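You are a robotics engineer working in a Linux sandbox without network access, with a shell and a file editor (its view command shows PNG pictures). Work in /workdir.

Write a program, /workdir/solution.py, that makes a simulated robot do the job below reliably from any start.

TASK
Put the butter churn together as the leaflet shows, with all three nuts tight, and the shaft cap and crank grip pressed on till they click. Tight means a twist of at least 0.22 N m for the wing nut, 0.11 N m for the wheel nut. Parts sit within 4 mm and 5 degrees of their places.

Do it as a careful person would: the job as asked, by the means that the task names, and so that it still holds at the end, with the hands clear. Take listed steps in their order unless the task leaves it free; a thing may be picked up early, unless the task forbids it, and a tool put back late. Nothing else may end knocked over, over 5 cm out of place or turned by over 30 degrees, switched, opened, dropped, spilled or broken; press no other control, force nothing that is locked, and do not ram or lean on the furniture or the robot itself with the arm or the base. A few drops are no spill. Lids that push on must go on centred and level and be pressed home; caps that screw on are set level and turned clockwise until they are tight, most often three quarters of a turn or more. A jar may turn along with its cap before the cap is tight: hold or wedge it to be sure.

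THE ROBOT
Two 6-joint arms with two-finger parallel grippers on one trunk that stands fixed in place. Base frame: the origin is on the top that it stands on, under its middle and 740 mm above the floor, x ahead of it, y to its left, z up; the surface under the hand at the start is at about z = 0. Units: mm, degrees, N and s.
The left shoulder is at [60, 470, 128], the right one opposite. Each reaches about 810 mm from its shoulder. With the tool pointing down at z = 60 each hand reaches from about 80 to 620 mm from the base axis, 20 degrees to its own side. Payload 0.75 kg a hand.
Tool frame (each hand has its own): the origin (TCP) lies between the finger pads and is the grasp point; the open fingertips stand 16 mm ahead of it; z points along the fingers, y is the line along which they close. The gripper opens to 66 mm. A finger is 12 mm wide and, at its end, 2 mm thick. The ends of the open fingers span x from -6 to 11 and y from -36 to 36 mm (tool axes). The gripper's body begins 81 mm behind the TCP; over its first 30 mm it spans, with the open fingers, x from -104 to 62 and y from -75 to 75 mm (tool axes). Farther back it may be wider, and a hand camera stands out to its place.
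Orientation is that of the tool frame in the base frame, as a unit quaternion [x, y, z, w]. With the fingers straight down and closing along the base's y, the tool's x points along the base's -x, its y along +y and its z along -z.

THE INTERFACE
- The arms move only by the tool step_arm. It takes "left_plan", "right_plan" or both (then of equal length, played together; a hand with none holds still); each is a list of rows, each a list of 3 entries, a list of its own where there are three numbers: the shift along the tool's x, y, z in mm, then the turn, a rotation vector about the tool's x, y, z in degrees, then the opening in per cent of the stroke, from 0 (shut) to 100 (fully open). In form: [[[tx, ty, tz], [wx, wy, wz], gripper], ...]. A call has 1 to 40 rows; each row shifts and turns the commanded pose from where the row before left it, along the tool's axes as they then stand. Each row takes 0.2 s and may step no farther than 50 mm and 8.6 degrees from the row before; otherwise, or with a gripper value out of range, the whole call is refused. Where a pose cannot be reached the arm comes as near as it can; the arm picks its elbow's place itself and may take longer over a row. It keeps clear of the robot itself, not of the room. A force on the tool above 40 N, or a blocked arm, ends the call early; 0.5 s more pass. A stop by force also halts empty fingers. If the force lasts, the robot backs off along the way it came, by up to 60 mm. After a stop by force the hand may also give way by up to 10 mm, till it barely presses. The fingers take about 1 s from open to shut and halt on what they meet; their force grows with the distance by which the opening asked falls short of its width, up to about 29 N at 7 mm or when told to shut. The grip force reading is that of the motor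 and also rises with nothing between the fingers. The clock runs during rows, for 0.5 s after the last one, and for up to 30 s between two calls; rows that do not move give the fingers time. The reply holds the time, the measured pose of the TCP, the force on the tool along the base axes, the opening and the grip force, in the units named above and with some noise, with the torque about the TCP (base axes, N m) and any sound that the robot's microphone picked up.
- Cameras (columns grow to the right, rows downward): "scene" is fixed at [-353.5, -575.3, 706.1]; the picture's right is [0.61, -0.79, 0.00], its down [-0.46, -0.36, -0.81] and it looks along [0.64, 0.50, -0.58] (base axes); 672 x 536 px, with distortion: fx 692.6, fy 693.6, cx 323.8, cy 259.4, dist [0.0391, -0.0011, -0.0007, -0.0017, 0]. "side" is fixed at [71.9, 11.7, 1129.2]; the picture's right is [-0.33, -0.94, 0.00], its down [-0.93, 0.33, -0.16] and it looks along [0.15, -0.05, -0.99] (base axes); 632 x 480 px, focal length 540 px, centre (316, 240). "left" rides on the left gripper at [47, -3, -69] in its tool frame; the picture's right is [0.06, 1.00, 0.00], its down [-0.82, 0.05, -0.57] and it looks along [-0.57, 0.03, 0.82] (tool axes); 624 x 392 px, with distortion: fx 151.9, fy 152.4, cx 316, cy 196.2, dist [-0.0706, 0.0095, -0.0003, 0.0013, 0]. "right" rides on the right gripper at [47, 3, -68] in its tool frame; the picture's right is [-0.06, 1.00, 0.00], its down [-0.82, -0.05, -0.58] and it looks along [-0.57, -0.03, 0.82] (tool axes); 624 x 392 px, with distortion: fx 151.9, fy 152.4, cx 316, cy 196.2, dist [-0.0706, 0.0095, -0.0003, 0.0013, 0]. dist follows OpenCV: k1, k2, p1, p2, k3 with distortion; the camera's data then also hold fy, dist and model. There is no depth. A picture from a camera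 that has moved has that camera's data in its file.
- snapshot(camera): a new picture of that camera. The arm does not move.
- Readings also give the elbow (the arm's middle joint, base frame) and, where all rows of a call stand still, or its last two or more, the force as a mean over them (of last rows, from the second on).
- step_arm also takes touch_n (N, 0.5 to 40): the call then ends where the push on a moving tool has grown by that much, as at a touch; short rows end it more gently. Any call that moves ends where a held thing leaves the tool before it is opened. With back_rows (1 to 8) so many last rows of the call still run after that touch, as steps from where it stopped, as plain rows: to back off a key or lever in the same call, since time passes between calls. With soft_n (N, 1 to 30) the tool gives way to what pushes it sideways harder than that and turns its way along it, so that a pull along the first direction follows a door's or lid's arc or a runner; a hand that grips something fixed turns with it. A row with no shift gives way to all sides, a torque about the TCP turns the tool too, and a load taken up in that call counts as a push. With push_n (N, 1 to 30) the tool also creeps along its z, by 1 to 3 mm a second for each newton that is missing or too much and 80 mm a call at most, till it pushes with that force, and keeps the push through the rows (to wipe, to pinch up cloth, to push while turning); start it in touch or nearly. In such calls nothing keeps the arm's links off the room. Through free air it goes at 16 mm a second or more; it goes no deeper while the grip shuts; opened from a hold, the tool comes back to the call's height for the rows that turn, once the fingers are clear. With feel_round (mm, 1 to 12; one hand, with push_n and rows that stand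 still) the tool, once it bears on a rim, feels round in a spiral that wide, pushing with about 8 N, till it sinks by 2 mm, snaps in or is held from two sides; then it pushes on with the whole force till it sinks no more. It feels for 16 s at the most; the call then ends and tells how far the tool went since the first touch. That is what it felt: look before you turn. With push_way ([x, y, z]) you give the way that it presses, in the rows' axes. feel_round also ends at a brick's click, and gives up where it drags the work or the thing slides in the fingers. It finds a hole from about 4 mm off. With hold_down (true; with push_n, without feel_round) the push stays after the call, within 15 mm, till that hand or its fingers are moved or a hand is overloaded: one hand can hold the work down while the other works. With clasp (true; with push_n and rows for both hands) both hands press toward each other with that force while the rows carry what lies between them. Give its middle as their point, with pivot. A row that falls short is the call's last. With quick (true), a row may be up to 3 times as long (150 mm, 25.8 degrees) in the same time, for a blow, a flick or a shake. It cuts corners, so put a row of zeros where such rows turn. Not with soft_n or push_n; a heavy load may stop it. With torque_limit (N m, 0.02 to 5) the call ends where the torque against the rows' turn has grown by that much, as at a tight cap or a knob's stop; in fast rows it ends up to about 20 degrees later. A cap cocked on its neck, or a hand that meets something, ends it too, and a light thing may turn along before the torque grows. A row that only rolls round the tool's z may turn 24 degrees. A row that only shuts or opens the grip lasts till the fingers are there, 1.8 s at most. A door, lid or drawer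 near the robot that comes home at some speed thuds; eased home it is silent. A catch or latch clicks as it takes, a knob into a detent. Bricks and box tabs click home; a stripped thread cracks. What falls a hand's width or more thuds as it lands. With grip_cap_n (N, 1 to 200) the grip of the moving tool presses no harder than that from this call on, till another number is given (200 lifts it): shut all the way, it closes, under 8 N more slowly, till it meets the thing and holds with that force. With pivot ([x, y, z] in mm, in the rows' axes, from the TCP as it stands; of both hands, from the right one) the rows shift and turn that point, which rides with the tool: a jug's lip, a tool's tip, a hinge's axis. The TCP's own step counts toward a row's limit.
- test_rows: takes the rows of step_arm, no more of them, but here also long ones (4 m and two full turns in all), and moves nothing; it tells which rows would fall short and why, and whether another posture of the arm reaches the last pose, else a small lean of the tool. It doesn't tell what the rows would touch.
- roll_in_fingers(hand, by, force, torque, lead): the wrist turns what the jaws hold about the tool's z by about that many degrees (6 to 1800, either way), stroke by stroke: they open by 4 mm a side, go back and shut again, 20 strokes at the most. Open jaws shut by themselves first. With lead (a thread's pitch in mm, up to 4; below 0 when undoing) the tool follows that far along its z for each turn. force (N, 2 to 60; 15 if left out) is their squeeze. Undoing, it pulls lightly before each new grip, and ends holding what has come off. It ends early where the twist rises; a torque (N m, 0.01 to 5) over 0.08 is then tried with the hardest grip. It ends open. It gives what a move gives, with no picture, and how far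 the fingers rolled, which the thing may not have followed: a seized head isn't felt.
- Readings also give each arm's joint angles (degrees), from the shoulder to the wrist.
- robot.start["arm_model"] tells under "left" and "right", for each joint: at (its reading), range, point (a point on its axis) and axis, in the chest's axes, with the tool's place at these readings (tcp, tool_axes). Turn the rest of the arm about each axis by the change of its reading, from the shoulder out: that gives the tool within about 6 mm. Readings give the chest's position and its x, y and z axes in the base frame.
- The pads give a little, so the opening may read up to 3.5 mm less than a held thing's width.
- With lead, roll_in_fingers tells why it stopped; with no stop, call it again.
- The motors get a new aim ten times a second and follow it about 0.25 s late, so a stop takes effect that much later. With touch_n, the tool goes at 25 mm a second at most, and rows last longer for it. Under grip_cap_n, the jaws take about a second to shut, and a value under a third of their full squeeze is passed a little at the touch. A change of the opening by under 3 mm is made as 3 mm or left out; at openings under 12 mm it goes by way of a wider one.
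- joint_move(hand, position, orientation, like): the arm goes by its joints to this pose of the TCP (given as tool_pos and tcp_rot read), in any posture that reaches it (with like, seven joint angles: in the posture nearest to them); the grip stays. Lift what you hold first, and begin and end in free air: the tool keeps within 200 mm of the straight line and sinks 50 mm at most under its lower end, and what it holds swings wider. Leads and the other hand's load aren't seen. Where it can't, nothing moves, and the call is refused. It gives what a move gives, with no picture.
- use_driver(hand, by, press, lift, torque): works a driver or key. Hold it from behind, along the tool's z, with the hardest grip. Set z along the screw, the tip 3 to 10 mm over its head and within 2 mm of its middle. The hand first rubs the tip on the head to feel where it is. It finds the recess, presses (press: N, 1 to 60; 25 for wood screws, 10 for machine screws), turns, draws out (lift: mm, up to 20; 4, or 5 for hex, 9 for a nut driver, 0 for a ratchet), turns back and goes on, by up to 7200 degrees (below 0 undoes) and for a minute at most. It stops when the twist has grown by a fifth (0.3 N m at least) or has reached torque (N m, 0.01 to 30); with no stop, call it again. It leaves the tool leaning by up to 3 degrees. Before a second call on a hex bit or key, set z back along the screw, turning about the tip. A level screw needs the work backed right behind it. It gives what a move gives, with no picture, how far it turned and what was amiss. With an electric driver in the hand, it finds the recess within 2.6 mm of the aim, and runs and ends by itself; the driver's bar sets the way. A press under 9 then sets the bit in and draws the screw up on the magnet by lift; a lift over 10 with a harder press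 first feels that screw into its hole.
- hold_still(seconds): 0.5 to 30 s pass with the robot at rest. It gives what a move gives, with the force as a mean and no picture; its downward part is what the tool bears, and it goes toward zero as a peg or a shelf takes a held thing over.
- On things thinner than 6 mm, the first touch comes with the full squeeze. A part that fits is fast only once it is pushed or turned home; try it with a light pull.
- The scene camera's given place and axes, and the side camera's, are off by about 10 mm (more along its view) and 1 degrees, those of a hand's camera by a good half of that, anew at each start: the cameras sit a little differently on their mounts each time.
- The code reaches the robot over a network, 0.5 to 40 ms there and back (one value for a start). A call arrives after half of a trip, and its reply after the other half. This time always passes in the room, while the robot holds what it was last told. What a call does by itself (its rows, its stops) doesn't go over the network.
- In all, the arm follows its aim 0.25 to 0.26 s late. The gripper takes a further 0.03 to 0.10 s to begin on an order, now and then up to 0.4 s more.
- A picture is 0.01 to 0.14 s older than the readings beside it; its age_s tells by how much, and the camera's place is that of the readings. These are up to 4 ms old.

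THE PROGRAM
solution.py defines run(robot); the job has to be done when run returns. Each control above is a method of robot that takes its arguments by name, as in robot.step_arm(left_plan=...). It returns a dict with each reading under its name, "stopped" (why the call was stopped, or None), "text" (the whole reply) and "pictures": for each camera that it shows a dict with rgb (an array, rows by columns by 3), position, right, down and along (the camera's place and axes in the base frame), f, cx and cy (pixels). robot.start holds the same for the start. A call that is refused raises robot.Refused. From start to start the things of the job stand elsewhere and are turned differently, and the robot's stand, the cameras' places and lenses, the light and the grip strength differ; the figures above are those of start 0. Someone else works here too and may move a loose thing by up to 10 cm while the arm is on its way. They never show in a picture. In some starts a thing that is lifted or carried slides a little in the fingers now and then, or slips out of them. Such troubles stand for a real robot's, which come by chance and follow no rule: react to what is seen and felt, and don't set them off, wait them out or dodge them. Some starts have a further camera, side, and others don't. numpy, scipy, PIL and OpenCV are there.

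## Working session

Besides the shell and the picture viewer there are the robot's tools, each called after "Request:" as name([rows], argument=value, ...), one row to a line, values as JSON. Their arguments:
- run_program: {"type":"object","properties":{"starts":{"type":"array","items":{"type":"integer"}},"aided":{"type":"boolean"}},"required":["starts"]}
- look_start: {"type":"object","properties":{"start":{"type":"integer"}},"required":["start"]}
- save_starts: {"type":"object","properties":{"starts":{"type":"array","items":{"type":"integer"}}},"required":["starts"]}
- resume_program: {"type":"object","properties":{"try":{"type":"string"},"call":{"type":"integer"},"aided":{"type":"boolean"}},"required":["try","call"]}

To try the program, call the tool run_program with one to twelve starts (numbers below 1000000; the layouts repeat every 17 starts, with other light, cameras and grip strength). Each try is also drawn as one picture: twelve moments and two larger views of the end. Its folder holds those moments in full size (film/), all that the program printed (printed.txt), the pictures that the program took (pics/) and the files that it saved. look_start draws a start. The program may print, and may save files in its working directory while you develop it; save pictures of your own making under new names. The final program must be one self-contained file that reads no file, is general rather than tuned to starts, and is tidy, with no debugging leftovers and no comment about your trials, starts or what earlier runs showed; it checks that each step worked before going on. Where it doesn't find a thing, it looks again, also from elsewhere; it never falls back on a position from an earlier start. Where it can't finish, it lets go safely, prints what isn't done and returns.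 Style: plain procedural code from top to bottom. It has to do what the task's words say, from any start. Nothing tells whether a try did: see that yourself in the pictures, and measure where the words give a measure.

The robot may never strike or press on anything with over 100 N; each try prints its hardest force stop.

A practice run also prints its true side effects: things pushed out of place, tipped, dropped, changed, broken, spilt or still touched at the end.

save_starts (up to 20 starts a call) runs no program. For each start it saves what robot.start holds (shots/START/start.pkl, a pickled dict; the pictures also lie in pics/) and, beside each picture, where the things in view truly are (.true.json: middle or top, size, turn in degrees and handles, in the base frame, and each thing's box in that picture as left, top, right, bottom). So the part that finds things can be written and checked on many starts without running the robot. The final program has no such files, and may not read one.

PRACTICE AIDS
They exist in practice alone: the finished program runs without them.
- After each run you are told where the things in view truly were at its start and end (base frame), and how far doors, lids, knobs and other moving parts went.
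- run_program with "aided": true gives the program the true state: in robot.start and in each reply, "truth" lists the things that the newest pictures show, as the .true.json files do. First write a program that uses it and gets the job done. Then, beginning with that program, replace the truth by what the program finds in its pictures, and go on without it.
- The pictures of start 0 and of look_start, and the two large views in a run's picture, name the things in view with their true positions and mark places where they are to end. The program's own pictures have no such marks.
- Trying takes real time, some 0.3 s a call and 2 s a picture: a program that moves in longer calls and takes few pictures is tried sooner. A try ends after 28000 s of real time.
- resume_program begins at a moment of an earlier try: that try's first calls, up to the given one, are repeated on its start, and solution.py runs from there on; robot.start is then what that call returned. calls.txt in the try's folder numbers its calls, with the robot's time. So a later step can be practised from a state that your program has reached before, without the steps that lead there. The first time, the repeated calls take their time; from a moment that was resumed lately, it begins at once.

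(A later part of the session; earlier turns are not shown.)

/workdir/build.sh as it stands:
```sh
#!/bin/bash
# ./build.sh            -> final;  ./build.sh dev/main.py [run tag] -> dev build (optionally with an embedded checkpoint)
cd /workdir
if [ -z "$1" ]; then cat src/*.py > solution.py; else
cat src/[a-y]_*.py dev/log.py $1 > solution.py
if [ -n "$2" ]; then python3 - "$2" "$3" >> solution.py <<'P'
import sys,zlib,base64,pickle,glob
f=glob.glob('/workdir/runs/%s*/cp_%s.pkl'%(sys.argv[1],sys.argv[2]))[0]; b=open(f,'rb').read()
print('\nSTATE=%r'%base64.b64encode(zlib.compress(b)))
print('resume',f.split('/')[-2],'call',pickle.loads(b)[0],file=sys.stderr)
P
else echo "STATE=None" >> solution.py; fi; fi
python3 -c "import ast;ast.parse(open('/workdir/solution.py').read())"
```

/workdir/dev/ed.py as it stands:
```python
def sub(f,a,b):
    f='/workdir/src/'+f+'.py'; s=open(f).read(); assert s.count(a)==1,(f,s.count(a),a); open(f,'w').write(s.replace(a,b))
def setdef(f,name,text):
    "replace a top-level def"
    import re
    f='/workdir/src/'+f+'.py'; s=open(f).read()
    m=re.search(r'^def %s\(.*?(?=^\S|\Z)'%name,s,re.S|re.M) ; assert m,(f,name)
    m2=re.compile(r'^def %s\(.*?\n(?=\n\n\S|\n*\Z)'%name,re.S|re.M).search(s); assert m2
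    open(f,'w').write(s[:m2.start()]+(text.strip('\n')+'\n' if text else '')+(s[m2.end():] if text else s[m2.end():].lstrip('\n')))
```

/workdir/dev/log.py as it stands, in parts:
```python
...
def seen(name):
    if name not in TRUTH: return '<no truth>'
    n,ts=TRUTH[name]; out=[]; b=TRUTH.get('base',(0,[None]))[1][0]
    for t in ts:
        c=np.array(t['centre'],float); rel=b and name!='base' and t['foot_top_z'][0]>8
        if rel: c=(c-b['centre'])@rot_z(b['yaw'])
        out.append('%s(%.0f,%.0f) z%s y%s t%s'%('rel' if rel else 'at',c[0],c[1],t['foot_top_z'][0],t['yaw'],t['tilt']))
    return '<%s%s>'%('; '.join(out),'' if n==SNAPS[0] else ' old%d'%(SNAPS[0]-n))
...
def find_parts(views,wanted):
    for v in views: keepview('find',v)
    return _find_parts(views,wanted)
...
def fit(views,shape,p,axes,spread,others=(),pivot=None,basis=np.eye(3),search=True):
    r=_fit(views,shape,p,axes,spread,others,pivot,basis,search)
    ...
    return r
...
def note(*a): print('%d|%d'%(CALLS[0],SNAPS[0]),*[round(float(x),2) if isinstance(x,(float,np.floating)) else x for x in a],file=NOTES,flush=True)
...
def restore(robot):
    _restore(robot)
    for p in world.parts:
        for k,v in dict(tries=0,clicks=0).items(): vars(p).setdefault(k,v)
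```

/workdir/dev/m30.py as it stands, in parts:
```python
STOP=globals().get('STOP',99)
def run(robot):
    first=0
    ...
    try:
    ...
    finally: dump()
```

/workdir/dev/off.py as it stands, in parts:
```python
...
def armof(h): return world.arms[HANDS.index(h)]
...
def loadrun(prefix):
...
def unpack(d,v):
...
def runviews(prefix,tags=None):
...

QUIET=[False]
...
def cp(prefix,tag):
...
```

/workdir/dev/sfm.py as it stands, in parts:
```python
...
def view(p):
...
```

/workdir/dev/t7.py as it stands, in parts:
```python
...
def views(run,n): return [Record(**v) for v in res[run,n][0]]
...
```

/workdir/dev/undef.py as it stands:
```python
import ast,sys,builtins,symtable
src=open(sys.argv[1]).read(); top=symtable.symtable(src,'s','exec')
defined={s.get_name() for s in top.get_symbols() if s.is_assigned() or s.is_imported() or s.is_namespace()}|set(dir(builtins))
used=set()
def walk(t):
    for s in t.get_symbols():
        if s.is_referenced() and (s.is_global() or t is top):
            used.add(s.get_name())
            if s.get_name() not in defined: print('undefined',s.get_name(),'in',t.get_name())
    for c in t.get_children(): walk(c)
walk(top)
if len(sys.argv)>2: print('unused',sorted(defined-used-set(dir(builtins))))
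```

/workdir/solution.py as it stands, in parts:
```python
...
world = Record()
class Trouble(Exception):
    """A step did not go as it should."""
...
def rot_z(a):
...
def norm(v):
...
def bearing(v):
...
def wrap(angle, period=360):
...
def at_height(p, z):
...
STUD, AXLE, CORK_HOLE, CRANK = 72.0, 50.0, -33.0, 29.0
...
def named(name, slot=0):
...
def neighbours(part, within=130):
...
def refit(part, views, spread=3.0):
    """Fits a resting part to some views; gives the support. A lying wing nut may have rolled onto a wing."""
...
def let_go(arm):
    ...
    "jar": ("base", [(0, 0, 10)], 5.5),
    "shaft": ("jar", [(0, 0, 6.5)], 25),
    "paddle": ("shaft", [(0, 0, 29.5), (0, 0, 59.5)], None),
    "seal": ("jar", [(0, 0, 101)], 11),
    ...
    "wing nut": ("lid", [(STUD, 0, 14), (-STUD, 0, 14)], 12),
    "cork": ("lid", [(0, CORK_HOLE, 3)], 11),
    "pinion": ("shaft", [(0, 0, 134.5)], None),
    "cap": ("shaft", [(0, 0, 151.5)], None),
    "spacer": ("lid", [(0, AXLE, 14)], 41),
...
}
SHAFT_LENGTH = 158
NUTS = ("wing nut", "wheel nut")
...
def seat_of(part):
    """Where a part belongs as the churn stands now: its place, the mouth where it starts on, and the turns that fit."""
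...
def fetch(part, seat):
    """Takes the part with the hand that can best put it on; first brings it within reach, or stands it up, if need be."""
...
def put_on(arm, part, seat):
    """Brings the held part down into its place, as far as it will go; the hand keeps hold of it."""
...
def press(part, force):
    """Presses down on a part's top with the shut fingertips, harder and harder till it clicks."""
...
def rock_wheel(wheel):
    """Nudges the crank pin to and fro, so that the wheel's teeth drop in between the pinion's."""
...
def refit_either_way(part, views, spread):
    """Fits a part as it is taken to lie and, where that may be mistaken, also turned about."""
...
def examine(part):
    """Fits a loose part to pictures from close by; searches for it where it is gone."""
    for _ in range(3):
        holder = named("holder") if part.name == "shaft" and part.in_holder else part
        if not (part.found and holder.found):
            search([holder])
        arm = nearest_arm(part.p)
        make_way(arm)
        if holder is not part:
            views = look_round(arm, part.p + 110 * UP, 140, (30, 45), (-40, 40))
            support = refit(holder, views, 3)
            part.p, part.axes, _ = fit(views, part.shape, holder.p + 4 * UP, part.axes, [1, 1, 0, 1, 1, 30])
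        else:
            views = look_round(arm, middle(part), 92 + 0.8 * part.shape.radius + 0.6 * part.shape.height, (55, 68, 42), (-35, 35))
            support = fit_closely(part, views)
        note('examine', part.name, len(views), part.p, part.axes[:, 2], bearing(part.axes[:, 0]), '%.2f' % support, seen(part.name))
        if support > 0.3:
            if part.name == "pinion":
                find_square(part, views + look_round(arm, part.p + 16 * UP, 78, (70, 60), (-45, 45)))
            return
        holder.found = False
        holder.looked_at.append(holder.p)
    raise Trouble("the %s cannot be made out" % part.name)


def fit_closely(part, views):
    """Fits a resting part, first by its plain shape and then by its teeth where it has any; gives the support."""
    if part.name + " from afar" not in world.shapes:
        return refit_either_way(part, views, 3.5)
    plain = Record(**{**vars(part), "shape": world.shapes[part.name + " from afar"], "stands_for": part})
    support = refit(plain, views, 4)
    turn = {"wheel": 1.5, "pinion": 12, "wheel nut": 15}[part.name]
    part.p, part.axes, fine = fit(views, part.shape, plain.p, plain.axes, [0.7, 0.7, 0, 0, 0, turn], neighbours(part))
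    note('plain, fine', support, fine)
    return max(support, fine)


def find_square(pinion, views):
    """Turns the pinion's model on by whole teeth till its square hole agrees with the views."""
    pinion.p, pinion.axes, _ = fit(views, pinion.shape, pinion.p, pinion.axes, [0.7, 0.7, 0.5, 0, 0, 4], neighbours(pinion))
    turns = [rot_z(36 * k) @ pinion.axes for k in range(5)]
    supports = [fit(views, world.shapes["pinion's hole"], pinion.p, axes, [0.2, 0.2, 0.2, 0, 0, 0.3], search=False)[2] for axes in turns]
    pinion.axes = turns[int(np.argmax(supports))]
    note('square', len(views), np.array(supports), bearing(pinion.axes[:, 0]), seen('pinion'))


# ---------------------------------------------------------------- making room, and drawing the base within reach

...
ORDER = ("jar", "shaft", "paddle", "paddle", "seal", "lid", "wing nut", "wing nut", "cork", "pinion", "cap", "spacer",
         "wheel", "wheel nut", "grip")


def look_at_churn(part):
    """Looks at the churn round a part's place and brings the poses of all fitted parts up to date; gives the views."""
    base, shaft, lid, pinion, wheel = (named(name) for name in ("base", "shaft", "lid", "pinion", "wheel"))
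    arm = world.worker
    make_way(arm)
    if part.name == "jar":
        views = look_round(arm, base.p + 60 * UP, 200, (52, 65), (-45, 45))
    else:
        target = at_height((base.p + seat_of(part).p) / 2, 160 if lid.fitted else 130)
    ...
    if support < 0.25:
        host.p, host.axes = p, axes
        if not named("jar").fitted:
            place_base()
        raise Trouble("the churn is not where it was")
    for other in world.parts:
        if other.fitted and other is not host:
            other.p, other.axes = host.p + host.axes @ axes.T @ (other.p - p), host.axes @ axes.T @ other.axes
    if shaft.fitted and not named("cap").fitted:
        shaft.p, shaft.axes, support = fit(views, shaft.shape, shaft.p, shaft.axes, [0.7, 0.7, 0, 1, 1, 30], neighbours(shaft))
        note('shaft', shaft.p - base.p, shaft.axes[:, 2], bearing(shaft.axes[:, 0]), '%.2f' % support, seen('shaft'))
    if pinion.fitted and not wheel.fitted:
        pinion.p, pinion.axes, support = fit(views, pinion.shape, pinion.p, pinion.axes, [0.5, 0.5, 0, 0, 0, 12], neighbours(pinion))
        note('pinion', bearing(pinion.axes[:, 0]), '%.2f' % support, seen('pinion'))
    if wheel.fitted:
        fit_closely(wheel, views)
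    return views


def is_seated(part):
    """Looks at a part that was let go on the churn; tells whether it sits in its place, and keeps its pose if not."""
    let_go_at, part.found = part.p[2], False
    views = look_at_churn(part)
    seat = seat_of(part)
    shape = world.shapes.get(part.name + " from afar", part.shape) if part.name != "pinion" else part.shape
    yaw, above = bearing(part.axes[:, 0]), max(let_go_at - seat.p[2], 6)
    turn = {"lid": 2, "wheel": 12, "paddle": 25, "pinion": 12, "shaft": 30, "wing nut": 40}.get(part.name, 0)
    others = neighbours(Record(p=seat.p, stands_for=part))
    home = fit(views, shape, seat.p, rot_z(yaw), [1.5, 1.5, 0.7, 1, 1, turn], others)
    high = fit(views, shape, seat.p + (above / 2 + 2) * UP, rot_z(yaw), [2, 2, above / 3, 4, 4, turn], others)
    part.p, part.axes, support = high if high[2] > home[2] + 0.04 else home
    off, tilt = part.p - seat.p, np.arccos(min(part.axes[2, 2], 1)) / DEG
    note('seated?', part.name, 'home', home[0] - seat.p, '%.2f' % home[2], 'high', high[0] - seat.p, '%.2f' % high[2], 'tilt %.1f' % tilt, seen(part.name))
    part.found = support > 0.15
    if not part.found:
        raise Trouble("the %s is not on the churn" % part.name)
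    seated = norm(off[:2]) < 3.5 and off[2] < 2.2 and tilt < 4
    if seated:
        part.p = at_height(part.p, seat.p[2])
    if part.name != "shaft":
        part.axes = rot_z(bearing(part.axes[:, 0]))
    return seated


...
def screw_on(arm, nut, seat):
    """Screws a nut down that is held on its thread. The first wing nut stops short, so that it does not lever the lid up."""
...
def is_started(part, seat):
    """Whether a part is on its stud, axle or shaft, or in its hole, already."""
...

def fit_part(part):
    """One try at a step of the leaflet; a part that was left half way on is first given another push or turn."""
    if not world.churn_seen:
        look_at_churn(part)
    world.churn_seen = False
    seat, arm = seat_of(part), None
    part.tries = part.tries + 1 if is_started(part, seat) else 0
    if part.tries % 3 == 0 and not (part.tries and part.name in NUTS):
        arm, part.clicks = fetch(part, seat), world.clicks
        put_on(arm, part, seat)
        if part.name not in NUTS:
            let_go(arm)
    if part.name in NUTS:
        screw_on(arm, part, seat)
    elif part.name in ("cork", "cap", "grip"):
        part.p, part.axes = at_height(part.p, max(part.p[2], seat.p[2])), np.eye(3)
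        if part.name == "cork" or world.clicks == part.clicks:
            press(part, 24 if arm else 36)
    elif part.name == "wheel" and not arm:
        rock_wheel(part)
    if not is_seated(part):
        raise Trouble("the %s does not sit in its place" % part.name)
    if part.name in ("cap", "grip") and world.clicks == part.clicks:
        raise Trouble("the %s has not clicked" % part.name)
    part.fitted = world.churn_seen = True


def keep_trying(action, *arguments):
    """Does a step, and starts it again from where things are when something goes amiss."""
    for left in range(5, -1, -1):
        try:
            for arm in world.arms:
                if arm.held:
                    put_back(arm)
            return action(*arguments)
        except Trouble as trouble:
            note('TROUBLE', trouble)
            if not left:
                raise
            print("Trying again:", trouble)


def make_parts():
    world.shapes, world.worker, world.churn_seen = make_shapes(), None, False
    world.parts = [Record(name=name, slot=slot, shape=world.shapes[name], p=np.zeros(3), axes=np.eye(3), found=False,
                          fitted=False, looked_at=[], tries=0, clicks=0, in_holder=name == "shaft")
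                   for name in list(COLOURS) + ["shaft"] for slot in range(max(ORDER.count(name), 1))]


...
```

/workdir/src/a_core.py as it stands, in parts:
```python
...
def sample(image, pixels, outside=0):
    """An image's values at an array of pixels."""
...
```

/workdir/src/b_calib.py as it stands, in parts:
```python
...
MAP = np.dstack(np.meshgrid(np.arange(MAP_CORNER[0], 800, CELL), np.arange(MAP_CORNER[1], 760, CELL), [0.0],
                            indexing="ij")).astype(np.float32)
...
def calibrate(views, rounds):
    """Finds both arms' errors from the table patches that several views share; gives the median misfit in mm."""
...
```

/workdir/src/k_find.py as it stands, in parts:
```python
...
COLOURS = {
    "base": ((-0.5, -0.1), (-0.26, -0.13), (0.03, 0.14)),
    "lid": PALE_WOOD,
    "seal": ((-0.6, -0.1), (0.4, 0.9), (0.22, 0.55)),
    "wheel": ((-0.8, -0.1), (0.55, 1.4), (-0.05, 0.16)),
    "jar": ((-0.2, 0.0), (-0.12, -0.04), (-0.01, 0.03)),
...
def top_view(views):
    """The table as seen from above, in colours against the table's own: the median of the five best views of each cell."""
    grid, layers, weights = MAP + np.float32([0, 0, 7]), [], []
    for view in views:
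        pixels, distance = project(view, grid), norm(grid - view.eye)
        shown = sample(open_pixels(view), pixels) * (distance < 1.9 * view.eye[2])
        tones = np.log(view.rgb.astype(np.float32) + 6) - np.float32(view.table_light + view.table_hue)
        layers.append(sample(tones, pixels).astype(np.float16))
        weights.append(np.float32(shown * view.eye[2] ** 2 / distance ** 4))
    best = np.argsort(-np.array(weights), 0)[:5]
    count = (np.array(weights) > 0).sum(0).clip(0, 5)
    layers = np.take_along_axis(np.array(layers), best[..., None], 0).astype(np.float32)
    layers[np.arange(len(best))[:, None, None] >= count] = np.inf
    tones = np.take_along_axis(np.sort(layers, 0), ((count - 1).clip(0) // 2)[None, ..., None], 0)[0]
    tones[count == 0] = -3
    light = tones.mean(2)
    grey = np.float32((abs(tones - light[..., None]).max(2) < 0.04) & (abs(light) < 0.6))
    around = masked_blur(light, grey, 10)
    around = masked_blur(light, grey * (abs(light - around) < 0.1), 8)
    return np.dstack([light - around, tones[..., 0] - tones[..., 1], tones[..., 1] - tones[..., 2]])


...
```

```bash
cd /workdir; python3 - <<'E'
exec(open('/workdir/dev/ed.py').read())
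sub('h_seat','''"shaft": ("jar", [(0, 0, 6.5)], 25),''','''"shaft": ("jar", [(0, 0, 7)], 24.5),''')
sub('h_seat','''[(0, 0, 29.5), (0, 0, 59.5)]''','''[(0, 0, 30), (0, 0, 60)]''')
sub('h_seat','''[(0, CORK_HOLE, 3)], 11)''','''[(0, CORK_HOLE, 2.5)], 11.5)''')
sub('h_seat','''[(0, 0, 134.5)]''','''[(0, 0, 134)]''')
sub('h_seat','''[(0, 0, 151.5)]''','''[(0, 0, 151)]''')
sub('h_seat','''SHAFT_LENGTH = 158''','''SHAFT_LENGTH = 157.5''')
sub('m_steps','''    if shaft.fitted and not named("cap").fitted:
        shaft.p, shaft.axes, support = fit(views, shaft.shape, shaft.p, shaft.axes, [0.7, 0.7, 0, 1, 1, 30], neighbours(shaft))
        note('shaft', shaft.p - base.p, shaft.axes[:, 2], bearing(shaft.axes[:, 0]), '%.2f' % support, seen('shaft'))
    if pinion.fitted and not wheel.fitted:
        pinion.p, pinion.axes, support = fit(views, pinion.shape, pinion.p, pinion.axes, [0.5, 0.5, 0, 0, 0, 12], neighbours(pinion))
        note('pinion', bearing(pinion.axes[:, 0]), '%.2f' % support, seen('pinion'))
    if wheel.fitted:
        fit_closely(wheel, views)
    return views
''','''    if shaft.fitted and norm((pinion.p - base.p)[:2]) > 30:
        follow_shaft(views)
    if pinion.fitted and not wheel.fitted:
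        _, pinion.axes, support = fit(views, pinion.shape, pinion.p, pinion.axes, [0.7, 0.7, 0, 0, 0, 14], neighbours(pinion))
        note('pinion', bearing(pinion.axes[:, 0]), '%.2f' % support, seen('pinion'))
    if wheel.fitted and norm((named("grip").p - base.p)[:2]) > 90:
        _, wheel.axes, support = fit(views, wheel.shape, wheel.p, wheel.axes, [0.7, 0.7, 0, 0, 0, 5], neighbours(wheel))
        find_pin(wheel, views)
        note('wheel', bearing(wheel.axes[:, 0]), '%.2f' % support, seen('wheel'))
    return views
''')
sub('m_steps','''def look_at_churn(part):''','''def follow_shaft(views):
    """Brings the shaft's lean and turn up to date. The lid holds it upright; a paddle shows its turn best."""
    shaft, lid, paddle = named("shaft"), named("lid"), named("paddle")
    if lid.fitted:
        shaft.p, yaw = at_height(lid.p, shaft.p[2]), bearing(shaft.axes[:, 0])
        _, axes, support = fit(views, world.shapes["shaft's top"], shaft.p, rot_z(yaw), [0.6, 0.6, 0, 0, 0, 40])
        turn = wrap(bearing(axes[:, 0]) - yaw, 90) * (support > 0.25)
        shaft.axes = rot_z(yaw + (turn if abs(turn) > 14 else 0.4 * turn))
    else:
        shaft.p, shaft.axes, support = fit(views, shaft.shape, shaft.p, shaft.axes,
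                                           [0.7, 0.7, 0, 0.7, 0.7, 2 if paddle.fitted else 30], neighbours(shaft))
    note('shaft', shaft.p - named("base").p, shaft.axes[:, 2], bearing(shaft.axes[:, 0]), '%.2f' % support, seen('shaft'))


def look_at_churn(part):''')
sub('m_steps','''    shape = world.shapes.get(part.name + " from afar", part.shape) if part.name != "pinion" else part.shape
''','''    shape = world.shapes["wheel nut from afar"] if part.name == "wheel nut" else part.shape
''')
sub('m_steps','''    turn = {"lid": 2, "wheel": 12, "paddle": 25, "pinion": 12, "shaft": 30, "wing nut": 40}.get(part.name, 0)''',
'''    turn = {"lid": 2, "wheel": 6, "paddle": 14, "pinion": 14, "shaft": 30, "wing nut": 45}.get(part.name, 0)''')
sub('m_steps','''    if part.name != "shaft":
        part.axes = rot_z(bearing(part.axes[:, 0]))
    return seated''','''    if seated and part.name != "shaft":
        part.axes = rot_z(bearing(part.axes[:, 0]))
    if seated and part.name == "paddle":
        shaft = named("shaft")
        shaft.axes = rot_z(wrap(bearing(part.axes[:, 0]) - bearing(shaft.axes[:, 0]), 90)) @ shaft.axes
    return seated''')
setdef('m_steps','fit_part','''
def fit_part(part):
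    """One try at a step of the leaflet. A part that is half way on is urged on a few times, and then taken off again."""
    if not world.churn_seen:
        look_at_churn(part)
    world.churn_seen = False
    seat, arm = seat_of(part), None
    if not is_started(part, seat):
        arm, part.urged, part.clicks = fetch(part, seat), 0, world.clicks
        put_on(arm, part, seat)
        if part.name not in NUTS:
            let_go(arm)
    elif part.urged < URGES.get(part.name, 1):
        part.urged += 1
    else:
        fetch(part, seat)
        raise Trouble("the %s has to be put on anew" % part.name)
    if part.name in NUTS:
        screw_on(arm, part, seat)
    elif part.name in ("cork", "cap", "grip"):
        part.p, part.axes = at_height(part.p, max(part.p[2], seat.p[2])), np.eye(3)
        if part.name == "cork" or world.clicks == part.clicks:
            press(part, 24 if arm else 36)
    elif part.name == "wheel" and not arm:
        rock_wheel(part)
    if not is_seated(part):
        raise Trouble("the %s does not sit in its place" % part.name)
    if part.name in ("cap", "grip") and world.clicks == part.clicks:
        raise Trouble("the %s has not clicked" % part.name)
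    part.fitted = world.churn_seen = True
''')
sub('m_steps','''"wheel", "wheel nut", "grip")
''','''"wheel", "wheel nut", "grip")
URGES = {"cap": 2, "grip": 2, "wheel": 3, "wing nut": 9, "wheel nut": 9}
''')
sub('m_steps','tries=0, clicks=0','urged=0, clicks=0')
sub('m_steps','range(5, -1, -1)','range(9, -1, -1)')
setdef('k_find','fit_closely','''
def fit_closely(part, views):
    """Fits a resting part, first by its plain shape and then by its teeth where it has any; gives the support."""
    if part.name + " from afar" not in world.shapes:
        return refit_either_way(part, views, 3.5)
    plain = Record(**{**vars(part), "shape": world.shapes[part.name + " from afar"], "stands_for": part})
    support = refit(plain, views, 4)
    spread = [2.5, 2.5, 0, 0, 0, 4] if part.name == "wheel" else [1, 1, 0, 0, 0, 15]
    part.p, part.axes, fine = fit(views, part.shape, plain.p, plain.axes, spread, neighbours(part))
    if part.name == "wheel":
        find_pin(part, views)
    note('plain, fine', support, fine)
    return max(support, fine)


def find_pin(wheel, views):
    """Turns the wheel's model on by whole teeth till its crank pin agrees with the views."""
    turns = [rot_z(11.25 * k) @ wheel.axes for k in range(-16, 16)]
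    supports = [fit(views, world.shapes["crank pin"], wheel.p, axes, [0.3, 0.3, 0, 0, 0, 0.5], search=False)[2] for axes in turns]
    note('pin', np.argmax(supports) - 16, np.sort(supports)[-3:])
    wheel.axes = turns[int(np.argmax(supports))]
''')
E
sed -i 's/dict(tries=0,clicks=0)/dict(urged=0,clicks=0)/' dev/log.py
cat >> dev/log.py <<'E'
_take_readings=take_readings
def take_readings(reply):
    _take_readings(reply)
    for l in reply['text'].split('\n'):
        if l.startswith('heard'): note('HEARD',l)
E
./build.sh dev/m30.py; python3 dev/undef.py solution.py
cat > dev/t44.py <<'E'
exec(open('/workdir/dev/off.py').read())
d=loadrun('039_start18'); cp('039_start18','s15')
for k in (121,228):
    e=d['fits'][k]; V=[unpack(d,v) for v in e['views']]; w=named('wheel'); w.p,w.axes=e['p0'],e['axes0']
    t=time.time(); print(fit_closely(w,V),w.p,bearing(w.axes[:,0]),time.time()-t)
E
python3 dev/t44.py
```

```text
   pin 1 [0.08 0.11 0.66]
   plain, fine 0.3746617300933094 0.38711215770753354
0.38711215770753354 [ 397.63 -256.41    0.  ] -149.76588741849935 0.5200035572052002
   pin 0 [0.09 0.11 0.25]
   plain, fine 0.2095652014819279 0.30842978984372066
0.30842978984372066 [378.31  90.07 151.  ] 98.59619158388114 0.913468599319458
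```

```bash
cd /workdir; grep -n "^MAP\|^CELL" src/*.py; cat src/b_calib.py | head -70; free -m; cat /sys/fs/cgroup/memory.max /sys/fs/cgroup/memory.peak 2>/dev/null; df -h /workdir | tail -1; du -sh runs
```

```text
src/b_calib.py:3:CELL = 2.5
src/b_calib.py:4:MAP_CORNER = np.array([-420.0, -760.0])
src/b_calib.py:5:MAP = np.dstack(np.meshgrid(np.arange(MAP_CORNER[0], 800, CELL), np.arange(MAP_CORNER[1], 760, CELL), [0.0],
# ---------------------------------------------------------------- calibration on the grain of the table

CELL = 2.5
MAP_CORNER = np.array([-420.0, -760.0])
MAP = np.dstack(np.meshgrid(np.arange(MAP_CORNER[0], 800, CELL), np.arange(MAP_CORNER[1], 760, CELL), [0.0],
                            indexing="ij")).astype(np.float32)
ERROR_SPREAD = np.r_[3, 1, 2, 3, 3, 3, 2, 2, 2, 0.3, 0.3, 0.35, 0.35, 0.35, 6, 6, 6]


def map_pixels(points):
    return (points[..., 1::-1] - MAP_CORNER[::-1]) / CELL


def find_table(view):
    """Marks the pixels that show bare table, and measures the table's colour."""
    logs = np.log(blur(view.rgb.astype(np.float32), 1.0) + 4)
    light = logs.mean(2)
    hue = logs - light[..., None]
    slope = np.hypot(cv2.Sobel(light, cv2.CV_32F, 1, 0), cv2.Sobel(light, cv2.CV_32F, 0, 1)) / 8
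    spots = MAP[::4, ::4].reshape(-1, 3)
    spots = spots[(norm(spots - view.eye) < 1.5 * view.eye[2] + 60) & (norm(spots - [300, 0, 0]) < 560)]
    pixels = project(view, spots)
    pixels = pixels[sample(slope, pixels, 1) < 0.02]
    if len(pixels) < 20:
        pixels = np.argwhere(slope < 0.02)[::7, ::-1]
    lights, hues = sample(light, pixels), sample(hue, pixels)
    plain = (lights > np.percentile(lights, 85) - 0.7) & (norm(hues) < np.percentile(norm(hues), 25) + 0.15)
    if not plain.any():
        plain[:] = True
    view.table_light, view.table_hue = np.median(lights[plain]), np.median(hues[plain], 0)
    bare = (abs(light - view.table_light) < 0.6) & (norm(hue - view.table_hue) < 0.06) & (slope < 0.024)
    view.bare = cv2.morphologyEx(bare.astype(np.uint8), cv2.MORPH_OPEN, np.ones((5, 5), np.uint8))


def table_grain(view):
    """The fine pattern of the table as the view shows it, laid out on the map, and where it is known."""
    pixels = project(view, MAP)
    pixels[norm(MAP - view.eye) > 2.2 * view.eye[2]] = -9
    known = cv2.erode(view.bare, np.ones((5, 5), np.uint8)).astype(np.float32)
    known = (sample(known, pixels) > 0.99).astype(np.float32)
    light = sample(np.log(view.rgb.astype(np.float32).mean(2) + 4), pixels)
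    grain = masked_blur(light, known, 0.9) - masked_blur(light, known, 4.5)
    return np.clip(grain, -0.04, 0.04) * known, known


def match_grain(first, second, reach, half=12):
    """Pairs of table points, as two views place them, that show the same patch of grain."""
    (a, a_known), (b, b_known) = first, second
    size, edge = 2 * half + 1, half + reach
    shared = cv2.blur(a_known * b_known, (size, size))[edge:-edge:half + 4, edge:-edge:half + 4]
    pairs = []
    for i, j in np.argwhere(shared > 0.7) * (half + 4) + edge:
        inner, outer = np.s_[i - half:i + half + 1, j - half:j + half + 1], np.s_[i - edge:i + edge + 1, j - edge:j + edge + 1]
        sums = [cv2.matchTemplate(u, v, cv2.TM_CCORR) for u, v in (
            (b[outer], a[inner]), (b[outer] ** 2, a_known[inner]), (b_known[outer], a[inner] ** 2))]
        score = sums[0] / np.sqrt(np.maximum(sums[1], 2e-3) * np.maximum(sums[2], 2e-3))
        u, v = np.unravel_index(score.argmax(), score.shape)
        if score[u, v] > 0.55 and 0 < u < 2 * reach and 0 < v < 2 * reach:
            pairs.append([[i, j], [i + u - reach + peak_offset(score[u - 1:u + 2, v]),
                                   j + v - reach + peak_offset(score[u, v - 1:v + 2])]])
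    pairs = np.array(pairs, float).reshape(-1, 2, 2) * CELL + MAP_CORNER
    return np.concatenate([pairs, np.zeros((len(pairs), 2, 1))], 2)


def peak_offset(three):
    return 0.5 * (three[0] - three[2]) / np.minimum(three[0] + three[2] - 2 * three[1], -1e-9)


def calibrate(views, rounds):
    """Finds both arms' errors from the table patches that several views share; gives the median misfit in mm."""
               total        used        free      shared  buff/cache   available
Mem:            3984         341        3563          13         307        3643
Swap:              0           0           0
/dev/vda        252G  3.5G   78G   5% /
1.8G	runs
```

```bash
cd /workdir; python3 - <<'E'
exec(open('/workdir/dev/ed.py').read())
sub('k_find','''    grid, layers, weights = MAP + np.float32([0, 0, 7]), [], []
''','''    grid = MAP + np.float32([0, 0, 7])
    layers, weights = np.full((5,) + MAP.shape, np.inf, np.float32), np.zeros((5,) + MAP.shape[:2], np.float32)
''')
sub('k_find','''        layers.append(sample(tones, pixels).astype(np.float16))
        weights.append(np.float32(shown * view.eye[2] ** 2 / distance ** 4))
    best = np.argsort(-np.array(weights), 0)[:5]
    count = (np.array(weights) > 0).sum(0).clip(0, 5)
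    layers = np.take_along_axis(np.array(layers), best[..., None], 0).astype(np.float32)
    layers[np.arange(len(best))[:, None, None] >= count] = np.inf
''','''        weight = shown * view.eye[2] ** 2 / distance ** 4
        better = weight > weights.min(0)
        cells = (weights.argmin(0)[better], *np.nonzero(better))
        layers[cells], weights[cells] = sample(tones, pixels)[better], weight[better]
    count = (weights > 0).sum(0)
''')
E
sed -n 70,110p src/b_calib.py; cat > dev/t45.py <<'E'
exec(open('/workdir/dev/off.py').read())
import resource
d,V=runviews('038_start20',('find',)); cp('038_start20','s1'); V=V[:32]
for v in V: v.arm=armof(v.arm.name)
print(len(V),resource.getrusage(0).ru_maxrss/1e3); t=time.time()
print(calibrate(V,((4,4),)),resource.getrusage(0).ru_maxrss/1e3,time.time()-t)
QUIET[0]=True; old={id(p):p.p for p in world.parts}
find_parts(V,[p for p in world.parts if p.name in COLOURS]); print(resource.getrusage(0).ru_maxrss/1e3,time.time()-t)
print([(p.name,p.found,norm(p.p-old[id(p)]).round(1),round(getattr(p,'support',0),2)) for p in world.parts])
E
python3 dev/t45.py
```

```text
    """Finds both arms' errors from the table patches that several views share; gives the median misfit in mm."""
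    for reach, partners in rounds:
        grains = [table_grain(view) for view in views]
        coarse = np.array([known[::6, ::6].ravel() for _, known in grains])
        overlap = coarse @ coarse.T
        couples = set()
        for i, view in enumerate(views):
            own = [j for j in np.argsort(-overlap[i]) if j != i and views[j].arm is view.arm]
            other = [j for j in np.argsort(-overlap[i]) if views[j].arm is not view.arm]
            couples |= {(min(i, j), max(i, j)) for j in own[:2 * partners:2] + other[:partners // 2]}
        links = []
        for i, j in sorted(couples):
            pairs = match_grain(grains[i], grains[j], reach)
            if len(pairs) > 3:
                links.append([(views[k], camera_rays(views[k], project(views[k], pairs[:, n])))
                              for n, k in enumerate((i, j))])
        if len(links) < len(views) / 2:
            raise Trouble("the table shows too little grain to calibrate on")

        def misfit(x):
            for view in views:
                place_camera(view, x[:17] if view.arm is world.arms[0] else x[17:])
            gaps = [on_level(*one) - on_level(*two) for one, two in links]
            return np.concatenate(gaps)[:, :2]

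        spread = np.tile(ERROR_SPREAD, 2)
        x = np.concatenate([arm.errors for arm in world.arms])
        for scale in (reach, reach / 2, reach / 4, reach / 4):
            weight = 1 / np.sqrt(1 + (norm(misfit(x))[:, None] / scale) ** 2) / 2
            x = least_squares(lambda y: np.r_[(weight * misfit(y)).ravel(), y / spread], x, max_nfev=3).x
        gap = np.median(norm(misfit(x)))
        for arm, errors in zip(world.arms, (x[:17], x[17:])):
            arm.errors = errors
    for arm in world.arms:
        arm.p, arm.axes = true_pose(arm, arm.q)
    return gap


32 147.656Traceback (most recent call last):
  File "/workdir/dev/t45.py", line 6, in <module>
    print(calibrate(V,((4,4),)),resource.getrusage(0).ru_maxrss/1e3,time.time()-t)
          ~~~~~~~~~^^^^^^^^^^^^
  File "/workdir/src/b_calib.py", line 72, in calibrate
    grains = [table_grain(view) for view in views]
              ~~~~~~~~~~~^^^^^^
  File "/workdir/src/b_calib.py", line 39, in table_grain
    known = cv2.erode(view.bare, np.ones((5, 5), np.uint8)).astype(np.float32)
                      ^^^^^^^^^
AttributeError: 'types.SimpleNamespace' object has no attribute 'bare'
```

```bash
cd /workdir; sed -i 's/^for v in V: v.arm=armof(v.arm.name)/for v in V: v.arm=armof(v.arm.name); find_table(v)/' dev/t45.py; python3 dev/t45.py; ./build.sh dev/m30.py
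```

```text
32 158.172
0.8700980739046728 250.336 4.324666976928711
322.456 20.68913221359253
[('base', True, np.float64(0.0), 0.65), ('lid', True, np.float64(0.0), 0.59), ('seal', True, np.float64(0.1), 0.91), ('wheel', True, np.float64(0.4), 0.54), ('jar', True, np.float64(0.1), 0.4), ('paddle', True, np.float64(0.1), 0.53), ('paddle', True, np.float64(0.0), 0.57), ('holder', True, np.float64(512.3), 0.2), ('grip', True, np.float64(0.2), 0.64), ('cork', True, np.float64(504.6), 0.27), ('pinion', True, np.float64(0.0), 0.62), ('wing nut', True, np.float64(357.0), 0.3), ('wing nut', True, np.float64(355.6), 0.3), ('spacer', True, np.float64(0.1), 0.62), ('cap', True, np.float64(0.1), 0.35), ('wheel nut', True, np.float64(0.1), 0.45), ('shaft', True, np.float64(512.3), 0)]
```

```bash
cd /workdir; sed -i 's/; V=V\[:32\]//' dev/t45.py; python3 dev/t45.py; grep -c . runs/038_start20/notes.txt; head -3 runs/038_start20/notes.txt
```

```text
36 161.844
0.8677069747016938 262.28 5.3088414669036865
325.256 27.026854515075684
[('base', True, np.float64(0.1), 0.54), ('lid', True, np.float64(0.1), 0.59), ('seal', True, np.float64(0.1), 0.91), ('wheel', True, np.float64(0.4), 0.54), ('jar', True, np.float64(0.0), 0.34), ('paddle', True, np.float64(0.1), 0.45), ('paddle', True, np.float64(0.1), 0.42), ('holder', True, np.float64(512.4), 0.2), ('grip', False, np.float64(0.0), 0.75), ('cork', True, np.float64(502.5), 0.22), ('pinion', True, np.float64(0.1), 0.62), ('wing nut', True, np.float64(356.9), 0.3), ('wing nut', True, np.float64(355.7), 0.29), ('spacer', True, np.float64(0.2), 0.62), ('cap', True, np.float64(0.1), 0.35), ('wheel nut', True, np.float64(0.1), 0.45), ('shaft', True, np.float64(512.4), 0)]
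338
0|0 ===== 0 finding the parts clock 0 cpu 0
24|8 leaflet 424 242 -9 513.12 44.83
86|38 calibrated 30 0.85
```

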